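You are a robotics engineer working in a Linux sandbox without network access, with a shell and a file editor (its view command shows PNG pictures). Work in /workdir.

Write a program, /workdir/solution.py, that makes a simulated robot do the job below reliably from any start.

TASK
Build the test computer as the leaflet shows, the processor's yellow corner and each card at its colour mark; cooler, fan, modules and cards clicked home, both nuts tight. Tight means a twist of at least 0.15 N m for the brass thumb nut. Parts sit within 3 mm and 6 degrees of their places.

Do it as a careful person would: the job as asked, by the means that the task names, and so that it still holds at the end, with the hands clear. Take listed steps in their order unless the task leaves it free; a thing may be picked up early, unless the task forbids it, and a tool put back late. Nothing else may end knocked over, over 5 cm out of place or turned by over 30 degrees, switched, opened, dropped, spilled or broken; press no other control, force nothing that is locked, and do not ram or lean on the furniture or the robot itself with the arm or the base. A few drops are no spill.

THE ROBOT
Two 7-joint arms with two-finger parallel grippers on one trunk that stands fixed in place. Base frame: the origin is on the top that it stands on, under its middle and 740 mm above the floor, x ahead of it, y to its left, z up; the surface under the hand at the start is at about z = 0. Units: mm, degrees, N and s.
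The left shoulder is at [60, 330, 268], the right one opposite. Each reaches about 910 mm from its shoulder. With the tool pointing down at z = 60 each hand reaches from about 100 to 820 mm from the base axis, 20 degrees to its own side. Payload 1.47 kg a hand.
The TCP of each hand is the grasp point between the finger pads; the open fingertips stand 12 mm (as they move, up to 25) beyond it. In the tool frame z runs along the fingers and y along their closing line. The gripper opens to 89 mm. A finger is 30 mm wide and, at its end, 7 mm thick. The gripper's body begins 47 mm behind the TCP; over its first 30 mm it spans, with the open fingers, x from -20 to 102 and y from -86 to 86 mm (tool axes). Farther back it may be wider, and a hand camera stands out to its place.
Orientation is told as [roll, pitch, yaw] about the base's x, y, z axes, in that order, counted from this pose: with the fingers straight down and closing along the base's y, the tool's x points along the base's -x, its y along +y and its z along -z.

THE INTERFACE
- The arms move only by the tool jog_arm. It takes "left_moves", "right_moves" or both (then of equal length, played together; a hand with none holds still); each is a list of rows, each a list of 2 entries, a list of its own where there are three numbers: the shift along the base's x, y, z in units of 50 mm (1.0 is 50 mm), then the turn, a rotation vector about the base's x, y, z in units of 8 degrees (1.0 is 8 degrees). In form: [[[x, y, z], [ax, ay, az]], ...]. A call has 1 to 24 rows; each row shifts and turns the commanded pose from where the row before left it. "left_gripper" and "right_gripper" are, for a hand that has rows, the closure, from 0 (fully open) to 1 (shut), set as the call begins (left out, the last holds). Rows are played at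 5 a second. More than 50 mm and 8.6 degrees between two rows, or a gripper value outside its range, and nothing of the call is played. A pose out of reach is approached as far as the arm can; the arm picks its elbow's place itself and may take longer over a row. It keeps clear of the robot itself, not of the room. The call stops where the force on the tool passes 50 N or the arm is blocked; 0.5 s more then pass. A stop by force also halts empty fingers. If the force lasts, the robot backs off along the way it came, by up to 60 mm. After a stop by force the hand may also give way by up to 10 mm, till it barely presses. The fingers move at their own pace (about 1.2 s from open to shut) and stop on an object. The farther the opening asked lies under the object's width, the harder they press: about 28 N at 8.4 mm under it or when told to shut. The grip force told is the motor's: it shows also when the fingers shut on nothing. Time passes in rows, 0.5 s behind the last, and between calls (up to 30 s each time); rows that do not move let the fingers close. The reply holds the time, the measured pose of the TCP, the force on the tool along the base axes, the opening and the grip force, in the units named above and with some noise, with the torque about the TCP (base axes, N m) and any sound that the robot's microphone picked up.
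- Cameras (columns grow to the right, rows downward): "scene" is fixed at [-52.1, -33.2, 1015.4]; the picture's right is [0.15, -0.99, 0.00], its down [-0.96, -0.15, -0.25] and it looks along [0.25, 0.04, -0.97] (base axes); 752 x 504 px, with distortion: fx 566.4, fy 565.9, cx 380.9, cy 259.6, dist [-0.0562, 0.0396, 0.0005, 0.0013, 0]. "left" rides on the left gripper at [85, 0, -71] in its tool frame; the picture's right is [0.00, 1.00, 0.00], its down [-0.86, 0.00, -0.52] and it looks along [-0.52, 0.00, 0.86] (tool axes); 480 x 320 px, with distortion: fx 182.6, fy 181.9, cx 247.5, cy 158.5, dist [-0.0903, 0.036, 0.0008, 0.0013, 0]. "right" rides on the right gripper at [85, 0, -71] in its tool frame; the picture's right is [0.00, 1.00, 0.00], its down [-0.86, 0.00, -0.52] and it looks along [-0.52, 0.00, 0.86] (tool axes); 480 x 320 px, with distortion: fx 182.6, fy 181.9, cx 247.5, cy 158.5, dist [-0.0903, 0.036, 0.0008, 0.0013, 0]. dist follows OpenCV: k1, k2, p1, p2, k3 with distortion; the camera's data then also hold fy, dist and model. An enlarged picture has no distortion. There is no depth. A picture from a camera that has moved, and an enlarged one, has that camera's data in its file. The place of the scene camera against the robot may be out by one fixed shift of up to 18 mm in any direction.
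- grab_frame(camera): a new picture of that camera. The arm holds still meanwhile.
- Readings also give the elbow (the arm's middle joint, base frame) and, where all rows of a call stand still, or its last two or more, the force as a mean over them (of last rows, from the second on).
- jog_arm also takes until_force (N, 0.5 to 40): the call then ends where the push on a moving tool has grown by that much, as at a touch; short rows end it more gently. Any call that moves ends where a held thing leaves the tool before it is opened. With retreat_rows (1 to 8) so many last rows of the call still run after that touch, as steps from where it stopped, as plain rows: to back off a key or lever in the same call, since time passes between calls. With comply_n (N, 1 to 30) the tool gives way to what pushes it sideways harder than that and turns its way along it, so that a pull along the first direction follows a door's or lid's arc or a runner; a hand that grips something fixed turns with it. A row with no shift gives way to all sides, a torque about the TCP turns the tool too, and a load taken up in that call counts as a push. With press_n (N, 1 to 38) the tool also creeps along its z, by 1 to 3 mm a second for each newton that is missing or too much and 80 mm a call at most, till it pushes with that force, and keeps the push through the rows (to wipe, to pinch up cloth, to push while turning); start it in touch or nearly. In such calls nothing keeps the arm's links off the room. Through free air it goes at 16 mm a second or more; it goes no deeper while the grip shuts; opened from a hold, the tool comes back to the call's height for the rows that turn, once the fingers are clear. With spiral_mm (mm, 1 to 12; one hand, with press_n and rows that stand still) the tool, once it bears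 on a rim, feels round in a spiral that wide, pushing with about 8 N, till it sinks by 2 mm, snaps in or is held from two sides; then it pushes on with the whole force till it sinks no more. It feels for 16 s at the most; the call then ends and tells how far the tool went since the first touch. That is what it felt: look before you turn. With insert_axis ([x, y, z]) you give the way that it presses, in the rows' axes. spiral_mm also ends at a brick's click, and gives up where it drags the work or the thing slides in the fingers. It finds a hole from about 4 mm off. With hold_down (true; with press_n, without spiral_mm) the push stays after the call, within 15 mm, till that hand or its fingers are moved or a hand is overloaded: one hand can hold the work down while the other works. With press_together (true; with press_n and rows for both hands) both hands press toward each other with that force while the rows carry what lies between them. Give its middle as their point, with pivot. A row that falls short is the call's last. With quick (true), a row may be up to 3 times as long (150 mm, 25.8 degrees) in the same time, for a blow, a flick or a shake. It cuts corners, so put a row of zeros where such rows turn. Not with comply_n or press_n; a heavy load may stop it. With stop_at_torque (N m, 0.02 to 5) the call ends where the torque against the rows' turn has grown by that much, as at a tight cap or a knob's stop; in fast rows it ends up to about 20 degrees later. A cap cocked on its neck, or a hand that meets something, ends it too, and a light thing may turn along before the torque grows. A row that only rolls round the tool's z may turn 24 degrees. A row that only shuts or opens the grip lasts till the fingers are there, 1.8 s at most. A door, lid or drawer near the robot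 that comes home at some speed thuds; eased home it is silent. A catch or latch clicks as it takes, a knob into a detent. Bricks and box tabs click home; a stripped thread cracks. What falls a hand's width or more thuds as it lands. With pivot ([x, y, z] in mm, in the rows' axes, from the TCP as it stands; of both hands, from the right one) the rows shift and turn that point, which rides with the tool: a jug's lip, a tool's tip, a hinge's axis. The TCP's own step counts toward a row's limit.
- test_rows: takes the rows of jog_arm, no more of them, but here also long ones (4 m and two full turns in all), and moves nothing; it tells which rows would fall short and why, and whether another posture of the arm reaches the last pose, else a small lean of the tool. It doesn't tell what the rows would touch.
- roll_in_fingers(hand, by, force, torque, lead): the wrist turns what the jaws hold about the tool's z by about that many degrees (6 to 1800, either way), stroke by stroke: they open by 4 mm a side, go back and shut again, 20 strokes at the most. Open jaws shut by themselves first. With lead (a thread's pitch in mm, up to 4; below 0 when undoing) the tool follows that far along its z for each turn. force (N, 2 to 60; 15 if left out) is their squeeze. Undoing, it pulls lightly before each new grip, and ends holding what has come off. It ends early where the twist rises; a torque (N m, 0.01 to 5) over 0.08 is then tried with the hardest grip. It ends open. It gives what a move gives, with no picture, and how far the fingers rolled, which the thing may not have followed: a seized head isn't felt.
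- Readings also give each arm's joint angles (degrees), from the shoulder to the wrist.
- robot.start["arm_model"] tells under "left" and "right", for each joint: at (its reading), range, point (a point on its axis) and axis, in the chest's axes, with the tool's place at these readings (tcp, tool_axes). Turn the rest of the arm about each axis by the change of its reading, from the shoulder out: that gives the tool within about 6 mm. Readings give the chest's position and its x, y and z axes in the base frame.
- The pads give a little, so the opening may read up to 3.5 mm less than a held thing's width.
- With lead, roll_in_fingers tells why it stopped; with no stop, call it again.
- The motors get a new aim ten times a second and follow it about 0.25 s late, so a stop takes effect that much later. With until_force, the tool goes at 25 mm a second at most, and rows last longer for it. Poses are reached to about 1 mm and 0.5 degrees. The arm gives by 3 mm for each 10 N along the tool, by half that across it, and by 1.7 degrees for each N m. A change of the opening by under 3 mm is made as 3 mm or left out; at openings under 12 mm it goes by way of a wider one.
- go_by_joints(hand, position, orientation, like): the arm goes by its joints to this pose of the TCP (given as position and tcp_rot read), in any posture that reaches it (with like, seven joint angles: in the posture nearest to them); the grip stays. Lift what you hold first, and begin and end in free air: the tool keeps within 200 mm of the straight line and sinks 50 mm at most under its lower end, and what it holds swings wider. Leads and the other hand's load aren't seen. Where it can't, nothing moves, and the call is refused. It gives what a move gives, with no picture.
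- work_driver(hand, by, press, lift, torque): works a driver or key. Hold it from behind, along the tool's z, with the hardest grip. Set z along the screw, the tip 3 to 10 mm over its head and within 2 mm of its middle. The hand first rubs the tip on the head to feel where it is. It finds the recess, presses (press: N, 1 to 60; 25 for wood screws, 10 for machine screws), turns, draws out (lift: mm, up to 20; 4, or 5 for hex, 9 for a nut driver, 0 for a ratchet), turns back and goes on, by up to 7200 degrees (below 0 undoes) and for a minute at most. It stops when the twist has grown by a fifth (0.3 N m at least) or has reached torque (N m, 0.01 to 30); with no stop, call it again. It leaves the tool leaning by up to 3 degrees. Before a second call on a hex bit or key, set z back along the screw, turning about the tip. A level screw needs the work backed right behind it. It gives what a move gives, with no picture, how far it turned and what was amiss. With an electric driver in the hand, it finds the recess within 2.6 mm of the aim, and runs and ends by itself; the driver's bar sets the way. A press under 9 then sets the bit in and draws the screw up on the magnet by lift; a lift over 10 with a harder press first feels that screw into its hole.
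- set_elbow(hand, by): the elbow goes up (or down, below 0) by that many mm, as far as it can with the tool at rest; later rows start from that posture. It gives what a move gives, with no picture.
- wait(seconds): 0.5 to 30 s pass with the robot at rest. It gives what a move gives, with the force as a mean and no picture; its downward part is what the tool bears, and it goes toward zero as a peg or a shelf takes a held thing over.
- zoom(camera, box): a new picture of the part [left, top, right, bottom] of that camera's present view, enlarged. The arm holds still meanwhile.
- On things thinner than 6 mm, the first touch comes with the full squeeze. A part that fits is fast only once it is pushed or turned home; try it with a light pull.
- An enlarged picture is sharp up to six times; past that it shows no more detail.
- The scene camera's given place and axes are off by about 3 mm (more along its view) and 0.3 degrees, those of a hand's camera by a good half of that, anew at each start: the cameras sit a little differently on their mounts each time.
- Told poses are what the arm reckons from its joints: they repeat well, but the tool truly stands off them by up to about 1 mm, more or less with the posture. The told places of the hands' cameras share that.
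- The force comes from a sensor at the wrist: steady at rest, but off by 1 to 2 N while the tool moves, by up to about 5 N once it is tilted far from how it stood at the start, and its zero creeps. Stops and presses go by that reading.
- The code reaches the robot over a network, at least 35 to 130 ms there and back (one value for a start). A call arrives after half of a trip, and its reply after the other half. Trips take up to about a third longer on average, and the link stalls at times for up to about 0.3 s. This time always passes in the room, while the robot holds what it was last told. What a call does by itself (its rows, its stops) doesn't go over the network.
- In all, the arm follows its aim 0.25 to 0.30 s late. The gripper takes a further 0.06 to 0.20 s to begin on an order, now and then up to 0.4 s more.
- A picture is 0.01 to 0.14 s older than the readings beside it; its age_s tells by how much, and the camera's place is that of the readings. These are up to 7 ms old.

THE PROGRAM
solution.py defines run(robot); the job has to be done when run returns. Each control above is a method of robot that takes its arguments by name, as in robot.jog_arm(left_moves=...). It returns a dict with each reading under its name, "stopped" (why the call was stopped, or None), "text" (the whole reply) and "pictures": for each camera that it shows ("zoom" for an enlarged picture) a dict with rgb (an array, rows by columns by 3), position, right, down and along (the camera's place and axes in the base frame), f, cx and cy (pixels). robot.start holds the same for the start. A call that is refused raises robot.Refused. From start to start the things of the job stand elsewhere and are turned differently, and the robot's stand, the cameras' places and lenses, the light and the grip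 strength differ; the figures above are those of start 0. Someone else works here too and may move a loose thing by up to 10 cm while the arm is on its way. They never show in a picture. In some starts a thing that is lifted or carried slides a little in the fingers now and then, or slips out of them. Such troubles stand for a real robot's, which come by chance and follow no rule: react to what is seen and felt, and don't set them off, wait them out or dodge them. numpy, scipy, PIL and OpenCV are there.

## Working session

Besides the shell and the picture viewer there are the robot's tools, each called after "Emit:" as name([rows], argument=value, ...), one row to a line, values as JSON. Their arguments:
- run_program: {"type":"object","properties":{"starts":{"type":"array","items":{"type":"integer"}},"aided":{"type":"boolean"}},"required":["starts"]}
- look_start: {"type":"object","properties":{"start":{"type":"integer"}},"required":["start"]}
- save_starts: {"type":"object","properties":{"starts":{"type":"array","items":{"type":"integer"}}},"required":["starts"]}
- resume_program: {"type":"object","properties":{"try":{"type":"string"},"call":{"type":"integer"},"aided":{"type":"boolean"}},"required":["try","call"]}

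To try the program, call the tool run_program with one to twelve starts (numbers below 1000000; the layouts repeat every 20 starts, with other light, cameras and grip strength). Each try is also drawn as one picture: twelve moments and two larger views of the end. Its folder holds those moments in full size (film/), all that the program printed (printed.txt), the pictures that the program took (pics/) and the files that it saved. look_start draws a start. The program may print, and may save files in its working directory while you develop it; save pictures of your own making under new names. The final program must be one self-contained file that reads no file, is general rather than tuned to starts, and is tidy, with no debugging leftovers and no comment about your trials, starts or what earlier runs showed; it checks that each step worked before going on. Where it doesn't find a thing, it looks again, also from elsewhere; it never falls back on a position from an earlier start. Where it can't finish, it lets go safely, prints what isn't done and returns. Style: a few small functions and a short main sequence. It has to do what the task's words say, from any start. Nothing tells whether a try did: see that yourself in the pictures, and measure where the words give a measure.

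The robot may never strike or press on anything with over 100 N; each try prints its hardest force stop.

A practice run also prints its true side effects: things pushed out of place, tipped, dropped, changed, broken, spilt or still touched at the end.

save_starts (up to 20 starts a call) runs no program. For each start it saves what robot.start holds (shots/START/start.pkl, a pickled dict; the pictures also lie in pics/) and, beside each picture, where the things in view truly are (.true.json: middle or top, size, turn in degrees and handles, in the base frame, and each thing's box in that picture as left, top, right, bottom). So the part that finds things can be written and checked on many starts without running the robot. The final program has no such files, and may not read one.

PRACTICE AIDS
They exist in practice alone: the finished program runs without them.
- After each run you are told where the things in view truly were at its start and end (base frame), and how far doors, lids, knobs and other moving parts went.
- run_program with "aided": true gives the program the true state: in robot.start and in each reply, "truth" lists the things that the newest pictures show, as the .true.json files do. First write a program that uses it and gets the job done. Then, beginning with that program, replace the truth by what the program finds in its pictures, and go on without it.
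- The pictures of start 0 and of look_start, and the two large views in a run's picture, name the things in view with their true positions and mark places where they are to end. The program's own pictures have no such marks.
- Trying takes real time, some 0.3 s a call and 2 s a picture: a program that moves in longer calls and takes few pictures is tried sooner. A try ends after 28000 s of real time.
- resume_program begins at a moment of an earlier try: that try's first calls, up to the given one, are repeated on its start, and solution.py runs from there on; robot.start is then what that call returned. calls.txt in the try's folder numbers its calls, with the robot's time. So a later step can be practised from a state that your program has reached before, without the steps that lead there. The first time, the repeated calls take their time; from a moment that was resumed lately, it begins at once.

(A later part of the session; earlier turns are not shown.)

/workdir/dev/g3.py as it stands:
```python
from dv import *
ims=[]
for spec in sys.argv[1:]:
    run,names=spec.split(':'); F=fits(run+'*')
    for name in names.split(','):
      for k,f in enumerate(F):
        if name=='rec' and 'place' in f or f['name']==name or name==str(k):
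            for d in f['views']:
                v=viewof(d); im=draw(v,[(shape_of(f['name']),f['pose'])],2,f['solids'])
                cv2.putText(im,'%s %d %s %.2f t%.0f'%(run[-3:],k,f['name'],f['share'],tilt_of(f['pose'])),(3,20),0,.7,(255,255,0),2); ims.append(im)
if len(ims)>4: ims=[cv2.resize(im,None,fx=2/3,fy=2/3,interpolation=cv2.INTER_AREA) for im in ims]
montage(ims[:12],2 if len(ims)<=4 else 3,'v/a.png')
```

```bash
cd /workdir && export PYTHONPATH=$PYTHONPATH:dev && for s in 209 212 213 215 216 217 218 219 220 222; do python3 dev/sum.py 058_start$s bad 2600; done
```

```text
##### 058_start209 4 mem#187: pick right tilt 0.2 tool tilt 30.0 mid [0 0 24.7] My77 My78 [g4.0] <#205 stopped in row 5 (right hand): the held thing left the tool> 
   !! memory module: the right hand met something
      Cs83 Cr71 Cr91 My88(#84 0,0,0,-0,5,0) Cd87 Cd69 Cd88 Br79 Nt72 Nt91 {rec#91 MEMORY 0.71 x1 [294 -293 27] tilt 109} surveyed s224 []
4 mem#262: {rec#98 MEMORY 0.84 x2 [293 -293 16] tilt 104} push right [0 35 0] tool tilt 12.5 z 0.5 [g0.0] <#281 TOUCH> pushed [0.2 0.7 0] {rec#99 MEMORY 0.84 x2 [294 -292 16] tilt 105} push right [0 25 0] tool tilt 4.0 z 1.6 [g0.0] pushed [0 23.6 0.2] {rec#100 MEMORY 0.76 x2 [297 -273 16] tilt 104} push left [0 15 0] tool tilt 9.7 z 0.5 [g0.0] pushed [0.1 13.6 -0.1] {rec#101 MEMORY 0.61 x2 [297 -263 15] tilt 108} pick right tilt 107.6 tool tilt 0.0 mid [-22 -0.0 20.1] My79 My84 edge [0.4 0.7 2.0] [0.2 -0.4 1.5] [g28.8] <#350 heard: thud | stopped (right hand): the held thing left the tool> 
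   !! memory module: the right arm was stopped on its way
      Cs88 Cr81 Cr88 Cd87 Cd71 Cd92 Br76 Nt71 Nt91 {rec#113 MEMORY 0.77 x1 [304 -251 19] tilt 78} surveyed s368 [] {rec#114 MEMORY 0.69 x2 [304 -251 16] tilt 79} pick right tilt 78.6 tool tilt 11.3 mid [37.0 -0 29.2] My79 My82 edge [-0.2 -0.1 -1.3] [-0.2 0.4 1.6] [g31.2] pick left tilt 45.2 tool tilt 45.2 mid [-0 0 18.2] My76 My61 [g3.5] Fs89 My85 tilt 0.6 seat 19.6 90.0 Cs78 Cs83 <#419 TOUCH> 
   !! memory module: the left hand met something
      surveyed s438 [] Fs86 My86 tilt 1.0 seat 19.6 90.0 Cs76 Cs77 touch 5.8 press 1 [-1.1 -0.1 -1.0]
RESULT built real 2003 cpu 348 zoo 214/133 go_ 148/218 jog 560/898 wai 8/7
##### 058_start212 3 regulator#163: pick right tilt 1.8 tool tilt 0.0 mid [0 4.2 32.5] Rr95 Rr68 [g1.9] <#180 heard: thud | stopped (right hand): the held thing left the tool> 
   !! regulator: the right arm was stopped on its way
      Cs85 Cr83 Cr71 My82(#82 0,0,0,0,7,-0) My87(#83 -0,1,-0,0,5,-0) Cd79 Cd84 Cd87 Br71 Nt94(#88 -3,8,0,-0,-0,-0) Nt95 {rec#90 REGULATOR 0.85 x1 [372 -171 21] tilt 100} surveyed s200 [] {rec#91 REGULATOR 0.80 x2 [373 -175 29] tilt 100} pick right tilt 99.6 tool tilt 8.4 mid [-0.7 0 19.8] Rr75 Rr77 edge [0.8 0.1 4.9] [0.9 -0.6 1.1] [g65.9] pick left tilt 45.0 tool tilt 45.0 mid [0 4.2 32.5] Rr74 Rr75 [g1.6] Fs92 Rr75 Rr74 Rr65 tilt 1.8 seat 35.0 0.0 Cs95 Cs80 touch 4.7 press 1 [-1.0 0.5 -0.7]
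4 mem#272: pick right tilt 6.4 tool tilt 0.0 mid [-0 0 18.2] My69 My66 [g3.5] Fs93 My93 tilt -0.5 seat 29.6 -90.0 Cs90 Cs83 <#300 TOUCH> 
   !! memory module: the right hand met something
      Cs82 Cr62 Cr72 My83 Cd78 Cd82 Cd88 Br70 Nt91(#116 5,-1,-0,0,-0,0) Nt92(#117 5,-1,-0,-0,-0,0) surveyed s320 [] Fs91 My93 tilt -2.0 seat 30.5 -90.0 Cs93 Cs67 touch 7.5 press 1 [-2.8 -0.1 -4.3]
5 mem#344: pick right tilt 5.3 tool tilt 20.0 mid [-0.7 0 22.8] My69 My59 [g3.8] Fs90 My92 tilt 0.1 seat 19.5 -90.0 Cs85 Cs40(#127 0,0,-0,0,-0,0) 
   !! memory module: the chassis is not where it was
      surveyed s391 [] Fs89 My91 tilt -0.3 seat 19.5 -90.0 Cs86 Cs39(#140 0,-0,0,-0,-0,0) 
   !! memory module: the chassis is not where it was
      Cs86 Cr94(#142 6,-1,-1,-0,0,0) surveyed s419 [] Fs91 My88 tilt -0.2 seat 22.9 -90.0 Cs84 Cs66 touch 5.2 press 1 [-1.4 0.0 -0.8]
8 card#528: pick left tilt 3.8 tool tilt 10.0 mid [-9.1 -6.7 41.2] Cd66 Cd70 [g1.6] <#543 stopped in row 5 (left hand): the held thing left the tool> 
   !! card: it slipped out
      Cs88 Cr81 Cr76(#170 1,1,5,0,0,-0) Br71 Nt92 Nt92 {rec#174 CARD 0.52 x1 [250 464 50] tilt 1} surveyed s560 [] {rec#175 CARD 0.61 x2 [249 461 53] tilt 1} pick left tilt 0.0 tool tilt 10.0 mid [-9.1 -6.7 41.2] Cd65(#176 -4,7,-0,-0,0,-1) Cd67 [g1.6] Fs90 Cd49(#179 -3,0,2,-2,1,-0) Cd77(#180 -4,0,6,1,2,0) tilt 0.9 seat 21.9 0.0 Cs87 Cs81 touch 5.3 press 1 [-1.2 2.3 0.7]
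RESULT built real 1824 cpu 277 zoo 234/140 go_ 132/162 jog 542/871 wai 12/7
##### 058_start213 3 regulator#149: pick right tilt 0.7 tool tilt 0.0 mid [0 -4.2 32.5] Rr60 Rr64 [g1.5] <#169 heard: thud | stopped in row 6 (right hand): the held thing left the tool> 
   !! regulator: the right hand met something
      Cs83 Cr72 Cr76 My82 My77 Cd71 Cd85 Cd94 Br68 Nt91 Nt91 {rec#82 REGULATOR 0.86 x1 [313 -257 12] tilt 107} surveyed s189 [] {rec#83 REGULATOR 0.88 x2 [315 -257 15] tilt 107} pick right tilt 106.8 tool tilt 0.0 mid [1.2 0.0 23.2] Rr86 Rr87 edge [-0.3 -0.1 0.3] [-0.8 0.5 1.3] [g66.0] pick left tilt 44.9 tool tilt 44.9 mid [0 4.2 32.5] Rr80 Rr79 [g1.5] Fs93 Rr92 tilt 0.4 seat 35.0 0.0 Cs94 Cs91 touch 4.4 press 1 [-1.6 0.3 -0.4]
10 nut#535: {rec#137 NUT 0.87 x2 [222 -277 17] tilt 1} pick left tilt 0.0 tool tilt 0.0 mid [-0 0 18.6] Nt96 Nt85 [g23.2] seat -4.1 180.0 
   !! REFUSED go_by_joints it found no way there; nothing moved
      
   !! nut: it found no way there; nothing moved
      surveyed s575 [] seat -5.5 -60.0 Cs82 Nt66 Nt69 Nt73 Sd66 Cs83 Nt76 touch 12.0 sank to [1.3 0.1 -5.9] pull [3.4 -1.9 -7.7] T.. [g22.8] T-14 Cs79 Nt75 check [1.0 1.2 0.1] 0.5 -59.9
11 nut#685: {rec#153 NUT 0.90 x2 [167 -268 17] tilt 1} pick left tilt 0.0 tool tilt 0.0 mid [-0 0 18.6] 
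   !! REFUSED go_by_joints it found no way there; nothing moved
      
   !! nut: it found no way there; nothing moved
      Cs80 Cr97 Cr79 {rec#157 NUT 0.88 x1 [165 -267 16] tilt 3} surveyed s709 [] {rec#158 NUT 0.88 x2 [167 -268 18] tilt 1} pick left tilt 0.0 tool tilt 0.0 mid [-0 -0 18.6] Nt92 Nt69 <#728 left hand out of reach, approached as far as the arm can: row 1 (row 1: the arm would meet the robot's body; short by 17.0 mm and 0.0 degrees)> <#729 left hand out of reach, approached as far as the arm can: row 1 (row 1: the arm would meet the robot's body; short by 17.0 mm and 0.0 degrees)> <#730 left hand out of reach, approached as far as the arm can: row 1 (row 1: the arm would meet the robot's body; short by 17.0 mm and 0.0 degrees)> <#731 left hand out of reach, approached as far as the arm can: row 1 (row 1: the arm would meet the robot's body; short by 17.0 mm and 0.0 degrees)> <#732 left hand out of reach, approached as far as the arm can: row 1 (row 1: the arm would meet the robot's body; short by 17.0 mm and 0.0 degrees)> 
   !! nut: the left hand was held up
      Cs84 Cr96 Cr78 {rec#164 NUT 0.88 x1 [165 -267 18] tilt 2} surveyed s747 [] {rec#165 NUT 0.89 x2 [167 -268 17] tilt 2} push left [-12.9 48.3 0] tool tilt 16.3 z 2.0 [g0.0] <#766 TOUCH> pushed [-6 20 0] {rec#166 NUT 0.91 x2 [161 -252 18] tilt 1} pick left tilt 0.0 tool tilt 0.0 mid [-0 0 18.6] 
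   !! REFUSED go_by_joints it found no way there; nothing moved
      
   !! nut: it found no way there; nothing moved
      Cs82 Cr95 Cr77 {rec#170 NUT 0.87 x1 [160 -251 17] tilt 2} surveyed s791 [] {rec#171 NUT 0.92 x2 [161 -252 16] tilt 2} pick right tilt 0.0 tool tilt 26.4 mid [-0.4 0 26.4] Nt97 Nt89 [g23.5] lay [400 168.2 31.4] tool tilt 25.0 part tilt 1.4 margin 28.7 {rec#174 NUT 0.64 x2 [399 180 8] tilt 2} pick left tilt 0.0 tool tilt 0.0 mid [-0 0 18.6] Nt95 Nt69 [g23.2] <#845 heard: thud | stopped in row 7 (left hand): the held thing left the tool> 
   !! nut: the left hand met something
      Cs84 Cr97 Cr77 {rec#180 NUT 0.00 x1 [398 174 20] tilt 100} {rec#181 NUT 0.92 x1 [454 290 18] tilt 172} surveyed s858 [] {rec#182 NUT 0.88 x2 [454 290 7] tilt 179} pick left tilt 178.8 tool tilt 62.3 mid [-13.7 0 18.8] Nt88 Nt82 <#877 TOUCH> 
   !! nut: the left hand met something
      Cs83 Cr97 Cr79 {rec#188 NUT 0.88 x1 [455 290 17] tilt 171} surveyed s891 [] {rec#189 NUT 0.90 x2 [455 291 7] tilt 179} push left [-12.9 -48.3 0] tool tilt 5.8 z 3.9 [g0.0] pushed [-12.5 -46.2 -0.7] {rec#190 
RESULT built real 2253 cpu 496 zoo 259/159 go_ 196/285 jog 664/954 wai 16/9
##### 058_start215 RESULT built real 1275 cpu 113 zoo 143/94 go_ 93/105 jog 480/701 wai 2/1
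##### 058_start216 RESULT built real 1306 cpu 114 zoo 148/98 go_ 96/111 jog 499/791 wai 2/1
##### 058_start217 11 nut#605: {rec#136 NUT 0.88 x2 [243 -359 11] tilt 50} pick right tilt 49.6 tool tilt 18.6 mid [3.0 0 23.1] Nt91 Nt78 [g23.2] lay [407.1 -87.6 31.2] tool tilt 30.0 part tilt 1.2 margin 24.5 <#629 heard: thud | stopped (right hand): the held thing left the tool> 
   !! nut: the right arm was stopped on its way
      Cs87 Cr98 Cr96 {rec#142 NUT 0.00 x1 [351 -246 25] tilt 80} {rec#143 NUT 0.00 x1 [240 -341 21] tilt 99} {rec#144 NUT 0.82 x1 [263 -237 21] tilt 178} surveyed s643 [] {rec#145 NUT 0.93 x2 [262 -237 18] tilt 179} pick right tilt 179.1 tool tilt 59.7 mid [-15.9 0 13.5] Nt87 Nt85 [g23.2] lay [400 -120.5 31.2] tool tilt 30.0 part tilt 90.1 margin 24.5 {rec#148 NUT 0.87 x2 [394 -82 8] tilt 179} pick right tilt 178.9 tool tilt 63.0 mid [-15.2 0 13.5] Nt79 Nt73 [g23.2] lay [400 -119.9 31.2] tool tilt 30.0 part tilt 87.3 margin 24.5 {rec#151 NUT 0.77 x2 [399 -117 9] tilt 2} pick right tilt 0.0 tool tilt 0.0 mid [-0 0 18.6] Nt97 Nt82 [g23.6] seat 35.0 180.0 Cs89 Nt85 Sd74 Cs78 Nt74 Nt76 Nt76 touch 5.6 sank to [0.2 -0.2 -4.2] pull [2.4 4.4 -10.1] T.. [g23.6] T-11 Cs93 Nt71 check [-0.4 -0.5 -0.1] 0.5 179.9
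RESULT built real 1596 cpu 211 zoo 178/112 go_ 122/154 jog 539/849 wai 4/2
##### 058_start218 10 nut#442: {rec#115 NUT 0.87 x2 [455 -358 7] tilt 1} pick right tilt 0.0 tool tilt 0.0 mid [-0 0 18.6] Nt95 Nt48(#117 0,-0,-1,0,0,0) 
   !! nut: it is not where it was
      Cs84 Cr99 Cr98 Nt96 {rec#122 NUT 0.00 x1 [440 -354 19] tilt 102} {rec#123 NUT 0.00 x1 [440 -354 19] tilt 105} {rec#124 NUT 0.76 x1 [434 -405 13] tilt 9} surveyed s478 []
RESULT built real 1459 cpu 157 zoo 163/99 go_ 107/120 jog 503/778 wai 4/2
##### 058_start219 11 nut#596: {rec#129 NUT 0.96 x2 [265 -336 17] tilt 1} pick left tilt 0.0 tool tilt 0.0 mid [-0 0 18.6] Nt87 Nt85 [g23.1] seat 35.0 150.0 Cs82 Nt80 Sd76 Cs79 Nt87 <#640 the left tool went since the first touch: [-2.3, 1.3, -1.5]> touch 9.0 sank to [-3.0 -0.8 -3.6] pull [4 -2.4 -5.4] T.. [g22.8] T-11 [g23.1] T-9 Cs83 Nt81 check [1.0 -0.2 -0.2] 0.4 150.0
RESULT built real 1368 cpu 134 zoo 148/96 go_ 96/120 jog 496/759 wai 2/1
##### 058_start220 9 clamp bar#451: pick left tilt 0.0 tool tilt 9.9 mid [0.1 0 24.4] Br99 Br98 [g14.1] <#467 stopped in row 1 (left hand): the held thing left the tool> 
   !! clamp bar: the left hand met something
      Cs91 Cr97 Cr91 Nt86 Nt89 {rec#133 BAR 0.84 x1 [267 228 21] tilt 8} surveyed s484 [] {rec#134 BAR 0.79 x2 [266 230 20] tilt 9} pick left tilt 8.6 tool tilt 13.5 mid [-0.1 0 24.4] Br83 Br90 [g14.7] seat 35.0 0.0 Cs85 Br51 Br55 Br55 Sd68 Br75 touch 0.9 Cs84 Br71 check [1.0 -0.2 -0.1] 0.2 0.3
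RESULT built real 1697 cpu 226 zoo 180/121 go_ 119/151 jog 539/845 wai 4/2
##### 058_start222 11 nut#593: {rec#138 NUT 0.94 x2 [304 -350 17] tilt 1} pick right tilt 0.0 tool tilt 0.0 mid [-0 -0 18.6] Nt91 Nt83 [g23.5] seat 35.0 30.0 Cs88 Nt80 Sd74 Cs89 Nt79 <#632 the right tool went since the first touch: [0.2, -0.5, -1.9]> touch 5.9 sank to [0.3 -0.6 -4.2] pull [2.6 2.7 -6.6] T.. [g22.9] T-13 Cs92 Nt76 check [0.8 -0.3 0.4] 0.3 30.0
RESULT built real 1404 cpu 191 zoo 149/98 go_ 95/103 jog 481/705 wai 2/1
```

```bash
cd /workdir && grep -n -B9 -A6 "\* pull" runs/058_start214/printed.txt | cut -c1-260 | head -50; echo; grep -n -B9 -A8 "\* pull" runs/058_start221/printed.txt | cut -c1-260 | head -22; grep -h "\* pull" runs/0{49,50,58}*/printed.txt | awk '{print $NF}' | tr -d ']' | sort -n | tr '\n' ' '
```

```text
554-  #482 810s jog r {'force': 6} p[402.1, 199.4, 149.6] r[-0.1, -1.5, -81.5] F[-0.7, 1.0, -0.7] g23.2/28  
555-  #483 812s jog r {'force': 6} p[400.9, 198.7, 150.6] r[0.4, -1.5, -81.5] F[-0.1, 0.9, -0.8] g23.2/28  
556-  #484 813s jog r {'force': 6} p[401.9, 198.4, 149.7] r[-0.1, -1.5, -81.4] F[-0.4, 1.0, -0.8] g23.2/28  
557-  #485 815s jog r {'force': 4} p[401.5, 198.7, 141.7] r[-0.2, -1.5, -81.4] F[-0.5, 1.0, -0.1] g23.2/28  stopped in row 6 (right hand): the force on the tool changed by as much as was asked; the commanded pose now lies on the row's line, as far along as the
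558-  #486 822s jog r {'n': 10, 'mm': 4} p[401.5, 197.7, 141.1] r[0.4, 0.3, -82.1] F[-0.3, 1.3, 0.1] g22.8/28  the right tool went since the first touch: [-0.1, -0.7, -0.5] | stopped in row 4 (right hand): it sank and bears again, or is held from two sides; th
559-  * touch 5.82 sank to [-1.   -0.25 -5.19]
560-  #487 826s jog r {'n': 6} p[402.5, 196.7, 140.5] r[0.2, 0.0, 158.0] F[-0.6, -0.9, 6.2] g22.8/28  
561-  #488 828s jog r {'n': 1} p[402.4, 196.7, 140.5] r[0.2, 0.0, 157.9] F[1.9, 1.8, 1.8] g22.8/28  
562-  #489 830s jog r  p[402.4, 196.7, 140.6] r[0.2, 0.1, 157.9] F[3.4, 4.2, -3.3] g22.8/28  
563:  * pull [ 3.8  3.2 -2.5]
564-  #490 832s jog r  p[399.2, 194.5, 149.9] r[0.9, -0.3, 158.1] F[0.8, 3.2, -15.2] g23.2/28  
565-  #491 833s jog r  p[398.5, 191.8, 157.6] r[1.4, -0.3, 158.0] F[-2.0, -2.8, -18.3] g23.2/28  
566-  #492 834s jog r  p[405.8, 201.2, 189.0] r[-0.9, 0.3, 158.0] F[-0.3, 0.8, -0.6] g0.0/22  stopped in row 3 (right hand): the held thing left the tool; the commanded pose is now the measured one
567-nut: the right hand met something
568-  #494 837s jog r {'gripper': 0.89} p[405.8, 201.3, 189.0] r[-0.9, 0.3, 158.0] F[-0.3, 0.9, -0.3] g10.0/0  
569-  #496 839s go_ l  p[345.2, 350.0, 500.0] r[0.0, -0.1, -179.8] F[-0.6, 0.0, 0.1] g88.8/0 [55, -35, -30, 94, -19, 116, 21] 
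--
628-  #554 996s jog l {'force': 6} p[422.3, 63.1, 144.6] r[0.2, 1.2, -50.6] F[-0.4, 0.1, -0.5] g22.8/27  
629-  #555 998s jog l {'force': 6} p[421.7, 62.3, 146.1] r[0.2, 1.2, -50.6] F[-0.6, 0.0, -0.6] g22.8/28  
630-  #556 999s jog l {'force': 6} p[422.6, 62.9, 145.8] r[-0.5, 1.1, -50.6] F[-0.6, 0.2, -0.6] g22.8/28  
631-  #557 1000s jog l {'force': 4} p[422.6, 62.5, 140.9] r[-0.5, 1.1, -50.6] F[-1.1, -0.1, -1.0] g22.8/28  stopped in row 5 (left hand): the force on the tool changed by as much as was asked; the commanded pose now lies on the row's line, as far along as the 
632-  #558 1018s jog l {'n': 10, 'mm': 4} p[421.6, 62.9, 135.4] r[-0.4, -0.1, -50.6] F[-6.6, 4.3, 14.9] g22.8/28  the left tool went since the first touch: [-0.5, 0.6, -1.4]
633-  * touch 9.27 sank to [ 0.72 -0.41 -3.76]
634-  #559 1022s jog l {'n': 6} p[423.2, 62.1, 135.0] r[0.1, 0.1, -170.4] F[-0.2, -0.2, 6.0] g22.8/28  
635-  #560 1024s jog l {'n': 1} p[423.3, 62.1, 135.0] r[0.0, 0.0, -170.5] F[-1.4, 0.1, 2.7] g22.8/27  
636-  #561 1026s jog l  p[423.3, 62.1, 135.0] r[0.0, 0.1, -170.5] F[1.4, -1.8, -4.4] g22.8/28  
637:  * pull [ 2.  -2.  -3.8]
638-  #562 1028s jog l  p[423.3, 62.1, 135.0] r[0.0, 0.0, -170.5] F[-1.8, 0.6, 2.2] g22.8/28  
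639-  #563 1029s jog l {'gripper': 0.62} p[423.1, 62.3, 134.1] r[0.0, 0.0, -170.5] F[-0.7, 0.3, 0.0] g33.6/0  
640-  #564 1034s jog l  p[420.7, 62.0, 133.8] r[-0.3, 0.0, -50.7] F[-0.5, 0.1, -0.4] g33.6/0  
641-  #565 1036s jog l {'gripper': 0.64} p[420.8, 62.1, 133.8] r[-0.3, 0.0, -50.7] F[-0.5, 0.1, -0.2] g33.6/0  
642-  #566 1037s jog l  p[419.9, 61.8, 135.4] r[-0.3, 0.0, -50.7] F[-0.8, 0.1, -0.4] g33.6/0  
643-  #567 1039s jog l {'n': 2, 'gripper': 1.0} p[421.7, 62.3, 135.7] r[0.2, -0.4, -50.6] F[1.7, 0.3, -0.4] g22.8/27  

615-  #544 973s jog r {'force': 6} p[102.5, 203.0, 147.4] r[-0.1, -0.7, -117.5] F[0.6, 0.1, -1.2] g23.5/28  
616-  #545 974s jog r {'force': 6} p[102.4, 201.3, 147.2] r[0.0, -0.2, -118.0] F[0.6, 0.0, -1.1] g23.5/28  
617-  #546 975s jog r {'force': 6} p[102.4, 202.7, 148.1] r[0.0, -0.2, -118.0] F[0.5, 0.0, -1.2] g23.5/28  
618-  #547 977s jog r {'force': 4} p[102.4, 202.0, 138.5] r[0.0, -0.3, -117.7] F[0.4, -0.5, -0.3] g23.5/28  stopped in row 7 (right hand): the force on the tool changed by as much as was asked; the commanded pose now lies on the row's line, as far along as the
619-  #548 984s jog r {'n': 10, 'mm': 4} p[102.6, 202.9, 137.9] r[0.6, -0.9, -118.2] F[1.0, 1.5, -2.0] g23.1/28  the right tool went since the first touch: [0.3, 0.8, -0.7] | stopped in row 4 (right hand): it sank and bears again, or is held from two sides; th
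620-  * touch 5.01 sank to [ 0.83 -0.14 -4.42]
621-  #549 989s jog r {'n': 6} p[103.1, 200.8, 136.9] r[0.5, -1.5, 121.7] F[0.9, -0.1, 4.5] g23.1/28  
622-  #550 991s jog r {'n': 1} p[103.1, 200.8, 136.9] r[0.6, -1.5, 121.7] F[-0.2, 0.5, 2.2] g23.1/28  
623-  #551 992s jog r  p[103.1, 200.8, 136.9] r[0.5, -1.5, 121.7] F[0.4, 3.2, -4.0] g23.1/28  
624:  * pull [-0.1  3.2 -2.8]
625-  #552 994s jog r  p[106.1, 197.1, 149.1] r[1.0, -0.8, 121.4] F[3.2, -1.9, -18.0] g23.1/28  
626-  #553 996s jog r  p[107.3, 195.9, 159.1] r[1.1, -0.5, 121.3] F[5.0, -3.1, -19.4] g23.1/28  
627-  #554 997s jog r  p[101.6, 202.2, 171.9] r[0.6, -1.6, 122.1] F[3.2, -1.7, -18.7] g23.1/28  
628-  * seat 0.91 90.0
629-  #555 1001s go_ r  p[101.8, 202.8, 185.4] r[-0.3, -0.4, -117.8] F[0.3, -0.1, -1.2] g22.8/28 [86, 15, 0, 106, 0, 60, 23] 
630-  #556 1002s jog r  p[137.4, 183.8, 184.3] r[-0.2, -0.5, -117.9] F[0.3, 0.0, -1.2] g22.8/28  
631-  #558 1003s jog r  p[101.7, 202.1, 184.1] r[-0.2, -0.5, -117.9] F[0.7, -0.2, -1.3] g22.8/28  
632-  fit#160 CHASSIS 0.25 [-0.1   2.72 -0.86  0.01 -0.   -0.04]
--
732-  #660 1150s jog l {'force': 8} p[224.9, 211.4, 154.7] r[0.1, -0.1, 154.3] F[0.0, -0.7, 0.0] g23.1/28  
733-  fit#191 NUT 0.77 [-0.28 -0.08  0.34  0.    0.13 -0.  ]
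734-  #662 1152s jog l {'force': 6} p[224.8, 211.5, 147.6] r[0.1, -0.1, 154.3] F[0.3, -0.4, 0.3] g23.1/28  
-10.7 -10.2 -10.1 -8.2 -7.8 -7.7 -7.7 -7.7 -7.6 -7.6 -7.5 -7.4 -7.4 -7.3 -6.9 -6.7 -6.6 -6.6 -6.5 -6.5 -6.5 -6.4 -6.4 -6.3 -6.2 -5.9 -5.6 -5.6 -5.5 -5.5 -5.5 -5.4 -5.1 -5.1 -4.9 -4.8 -4.7 -4.6 -4.6 -4.5 -4.4 -4.1 -3.9 -3.8 -3.7 -3.6 -3.4 -3.3 -3.2 -2.8 -2.5     
```

```bash
cd /workdir && grep -n -B8 -A3 "#300 " runs/058_start212/printed.txt | cut -c1-200; echo;  grep -n -B8 -A3 "#419 " runs/058_start209/printed.txt | cut -c1-200; echo; grep -n -A12 "#339 " runs/058_start212/printed.txt | cut -c1-200 | head -5; grep -n -B14 -A3 "press 1 \[-2.8" runs/058_start212/printed.txt | cut -c1-200
```

```text
334-  * seat 29.68 -90.0
335-  #292 559s go_ r  p[132.8, 41.3, 177.1] r[-0.2, -0.1, -90.1] F[0.3, -0.4, 0.6] g3.5/26 [44, -16, 33, 140, 11, 55, -20] 
336-  #293 561s jog r  p[108.2, 41.5, 177.4] r[0.0, -0.3, -89.9] F[0.4, -0.7, 0.8] g3.5/26  
337-  #295 562s jog r  p[158.0, 41.1, 177.3] r[0.0, -0.3, -89.8] F[0.5, -0.3, 0.4] g3.5/25  
338-  fit#106 CHASSIS 0.90 [-0.24  0.06 -1.36  0.01  0.   -0.3 ]
339-  #297 564s jog r  p[132.9, 41.9, 177.3] r[0.0, -0.4, -90.4] F[0.3, -0.5, 0.3] g3.5/25  
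340-  #298 569s jog r {'force': 8} p[132.1, 42.0, 65.7] r[0.1, -0.4, -90.4] F[0.4, -0.4, 0.6] g3.5/26  
341-  fit#107 CHASSIS 0.83 [ 0.62 -0.11 -0.01 -0.   -0.02  0.06]
342:  #300 571s jog r {'force': 6} p[132.8, 42.2, 62.0] r[0.1, -0.3, -90.4] F[0.4, -1.1, 1.8] g3.8/26  stopped in row 2 (right hand): the force on the tool changed by as much as was asked; the command
343-memory module: the right hand met something
344-  #302 574s jog r  p[132.6, 42.1, 82.0] r[0.1, -0.4, -90.4] F[0.4, -0.7, 1.0] g3.5/25  
345-  #303 576s jog r  p[132.6, 42.1, 177.1] r[0.0, -0.4, -90.4] F[0.7, -0.7, 0.6] g3.5/26  

454-  #410 844s go_ l  p[301.5, 1.5, 175.1] r[-0.2, -0.4, 90.8] F[0.4, -0.2, -0.4] g3.5/25 [54, -8, 0, 135, 0, 53, -35] 
455-  #411 845s jog l  p[327.5, 2.4, 174.9] r[0.0, -0.4, 90.9] F[0.2, 0.1, -0.5] g3.5/26  
456-  #413 847s jog l  p[277.4, 1.0, 175.1] r[0.0, -0.4, 90.9] F[0.7, 0.1, -0.4] g3.5/26  
457-  fit#121 CHASSIS 0.78 [-0.45 -2.26 -0.37 -0.01  0.    0.  ]
458-  #415 849s jog l  p[301.9, -0.1, 174.9] r[0.0, -0.4, 90.9] F[0.6, 0.3, -0.2] g3.5/25  
459-  #416 854s jog l {'force': 8} p[301.3, -1.1, 64.3] r[0.0, -0.4, 90.9] F[0.6, -0.2, -0.2] g3.5/25  
460-  fit#122 CHASSIS 0.83 [-0.03  0.12  0.01  0.    0.    0.01]
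461-  #418 856s jog l {'force': 6} p[301.2, -1.0, 56.4] r[0.0, -0.4, 90.9] F[0.5, -0.1, -0.2] g3.5/26  
462:  #419 857s jog l {'force': 6} p[302.3, -0.3, 57.5] r[0.0, -0.4, 90.9] F[0.5, 0.2, -0.3] g3.5/25  stopped in row 2 (left hand): the force on the tool changed by as much as was asked; the commanded
463-memory module: the left hand met something
464-  #421 860s jog r {'gripper': 0.38} p[345.2, -349.9, 500.1] r[-0.2, 0.0, 180.0] F[-0.1, -0.4, 0.3] g54.8/0  
465-  #423 863s jog l  p[302.4, -0.8, 77.5] r[0.0, -0.4, 90.9] F[0.5, -0.4, -0.6] g3.5/25  

382:  #339 618s jog r  p[133.4, 38.5, 57.6] r[0.5, 0.2, -90.2] F[1.9, 1.3, 11.7] g3.5/26  heard: snap
383-  #340 620s jog r  p[133.3, 38.5, 57.6] r[0.6, 0.1, -90.1] F[0.3, 3.2, -0.2] g3.5/26  
384-  * press 1 [-2.8  -0.16 -4.39]
385-  #341 621s jog r {'gripper': 0.87} p[133.4, 37.0, 57.4] r[0.7, -0.3, -90.1] F[0.5, -0.5, 0.9] g12.2/0  
386-  #342 623s jog r  p[133.4, 36.8, 77.3] r[0.7, -0.3, -90.1] F[0.3, -0.6, 0.8] g12.2/0  
370-  #328 597s jog r  p[133.1, 41.0, 180.6] r[-0.1, -0.2, -90.1] F[0.2, -0.7, 0.8] g3.5/26  
371-  #329 602s jog r {'force': 8} p[133.3, 41.3, 69.4] r[0.0, -0.3, -90.2] F[0.1, -0.5, 0.5] g3.5/26  
372-  fit#121 CHASSIS 0.67 [ 0.62 -0.11 -0.01  0.   -0.02  0.07]
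373-  #331 604s jog r {'force': 6} p[133.6, 41.8, 62.5] r[-0.1, 0.1, -90.3] F[-0.7, 1.6, 2.9] g3.5/25  
374-  #332 605s jog r {'force': 6} p[133.6, 41.5, 62.2] r[-0.1, 0.2, -90.3] F[-1.0, 1.3, 4.5] g3.5/26  
375-  #333 606s jog r {'force': 6} p[133.5, 41.4, 62.0] r[0.0, -0.2, -90.3] F[-1.3, 0.6, 6.5] g3.5/26  
376-  #334 608s jog r {'force': 6} p[133.6, 41.5, 61.6] r[0.0, -0.3, -90.3] F[-1.4, -0.6, 9.2] g3.5/26  
377-  #335 609s jog r  p[133.6, 41.5, 61.6] r[0.0, -0.3, -90.3] F[-1.5, -0.5, 9.5] g3.5/26  
378-  #336 610s jog r {'force': 4} p[133.6, 41.6, 60.8] r[0.0, -0.2, -90.4] F[1.2, 3.1, 0.2] g3.5/25  stopped in row 3 (right hand): the force on the tool changed by as much as was asked; the commande
379-  * touch 7.59
380-  #337 613s jog r  p[133.5, 40.3, 60.7] r[0.3, -0.3, -90.3] F[0.5, -1.0, 8.9] g3.5/26  
381-  #338 615s jog r  p[133.6, 39.9, 59.9] r[0.3, 0.3, -90.3] F[-0.9, 1.8, 9.1] g3.5/25  
382-  #339 618s jog r  p[133.4, 38.5, 57.6] r[0.5, 0.2, -90.2] F[1.9, 1.3, 11.7] g3.5/26  heard: snap
383-  #340 620s jog r  p[133.3, 38.5, 57.6] r[0.6, 0.1, -90.1] F[0.3, 3.2, -0.2] g3.5/26  
384:  * press 1 [-2.8  -0.16 -4.39]
385-  #341 621s jog r {'gripper': 0.87} p[133.4, 37.0, 57.4] r[0.7, -0.3, -90.1] F[0.5, -0.5, 0.9] g12.2/0  
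386-  #342 623s jog r  p[133.4, 36.8, 77.3] r[0.7, -0.3, -90.1] F[0.3, -0.6, 0.8] g12.2/0  
387-  #343 625s jog r  p[132.9, 36.8, 167.9] r[0.6, -0.3, -90.0] F[0.5, -0.7, 0.8] g12.2/0  
```

```bash
cd /workdir && export PYTHONPATH=$PYTHONPATH:dev && python3 dev/g3.py 058_start212:127,140,126 && python3 dev/sum.py 058_start213 '11' 9000 | cut -c1-3000 | tail -12
```

```text
      Cs80 Cr97 Cr79 {rec#157 NUT 0.88 x1 [165 -267 16] tilt 3} surveyed s709 [] {rec#158 NUT 0.88 x2 [167 -268 18] tilt 1} pick left tilt 0.0 tool tilt 0.0 mid [-0 -0 18.6] Nt92 Nt69 <#728 left hand out of reach, approached as far as the arm can: row 1 (row 1: the arm would meet the robot's body; short by 17.0 mm and 0.0 degrees)> <#729 left hand out of reach, approached as far as the arm can: row 1 (row 1: the arm would meet the robot's body; short by 17.0 mm and 0.0 degrees)> <#730 left hand out of reach, approached as far as the arm can: row 1 (row 1: the arm would meet the robot's body; short by 17.0 mm and 0.0 degrees)> <#731 left hand out of reach, approached as far as the arm can: row 1 (row 1: the arm would meet the robot's body; short by 17.0 mm and 0.0 degrees)> <#732 left hand out of reach, approached as far as the arm can: row 1 (row 1: the arm would meet the robot's body; short by 17.0 mm and 0.0 degrees)> 
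   !! nut: the left hand was held up
      Cs84 Cr96 Cr78 {rec#164 NUT 0.88 x1 [165 -267 18] tilt 2} surveyed s747 [] {rec#165 NUT 0.89 x2 [167 -268 17] tilt 2} push left [-12.9 48.3 0] tool tilt 16.3 z 2.0 [g0.0] <#766 TOUCH> pushed [-6 20 0] {rec#166 NUT 0.91 x2 [161 -252 18] tilt 1} pick left tilt 0.0 tool tilt 0.0 mid [-0 0 18.6] 
   !! REFUSED go_by_joints it found no way there; nothing moved
      
   !! nut: it found no way there; nothing moved
      Cs82 Cr95 Cr77 {rec#170 NUT 0.87 x1 [160 -251 17] tilt 2} surveyed s791 [] {rec#171 NUT 0.92 x2 [161 -252 16] tilt 2} pick right tilt 0.0 tool tilt 26.4 mid [-0.4 0 26.4] Nt97 Nt89 [g23.5] lay [400 168.2 31.4] tool tilt 25.0 part tilt 1.4 margin 28.7 {rec#174 NUT 0.64 x2 [399 180 8] tilt 2} pick left tilt 0.0 tool tilt 0.0 mid [-0 0 18.6] Nt95 Nt69 [g23.2] <#845 heard: thud | stopped in row 7 (left hand): the held thing left the tool> 
   !! nut: the left hand met something
      Cs84 Cr97 Cr77 {rec#180 NUT 0.00 x1 [398 174 20] tilt 100} {rec#181 NUT 0.92 x1 [454 290 18] tilt 172} surveyed s858 [] {rec#182 NUT 0.88 x2 [454 290 7] tilt 179} pick left tilt 178.8 tool tilt 62.3 mid [-13.7 0 18.8] Nt88 Nt82 <#877 TOUCH> 
   !! nut: the left hand met something
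      Cs83 Cr97 Cr79 {rec#188 NUT 0.88 x1 [455 290 17] tilt 171} surveyed s891 [] {rec#189 NUT 0.90 x2 [455 291 7] tilt 179} push left [-12.9 -48.3 0] tool tilt 5.8 z 3.9 [g0.0] pushed [-12.5 -46.2 -0.7] {rec#190 NUT 0.87 x2 [459 259 8] tilt 180} pick left tilt 179.6 tool tilt 58.0 mid [-16.1 -0 14.3] Nt91 Nt59 [g22.8] lay [400 158.7 31.2] tool tilt 30.0 part tilt 91.8 margin 24.5 {rec#193 NUT 0.77 x2 [395 176 13] tilt 90} pick left tilt 89.7 tool tilt 55.5 mid [-11.9 -0 13.5] Nt72 Nt59 [g22.8] lay [400 163.6 31.2] tool tilt 30.0 part tilt 4.1 margin 24.5 {rec#196 NUT 0.87 x2 [399 174 9] tilt 43} pick left tilt 43.2 tool tilt 2.8 mid [1.6 0 17.4] Nt99 Nt71 [g22.8] lay [406.0 190.4 31.0] tool tilt 40.0 part tilt 2.1 margin 24.0 {rec#199 NUT 0.84 x2 [399 179 9] tilt 1} pick left tilt 0.0 tool tilt 0.0 mid [-0 0 18.6] Nt92 Nt84 [g22.8] seat 35.0 150.0 Cs83 Nt76 Sd75 Cs89 Nt80 touch 8.9 sank to [0.6 -0.8 -4.8] pull [2.7 -2.5 -4] T.. [g22.8] T-14 Cs95 Nt70 check [0.2 0.3 -0.6] 0.3 150.0
RESULT built real 2253 cpu 496 zoo 259/159 go_ 196/285 jog 664/954 wai 16/9
```

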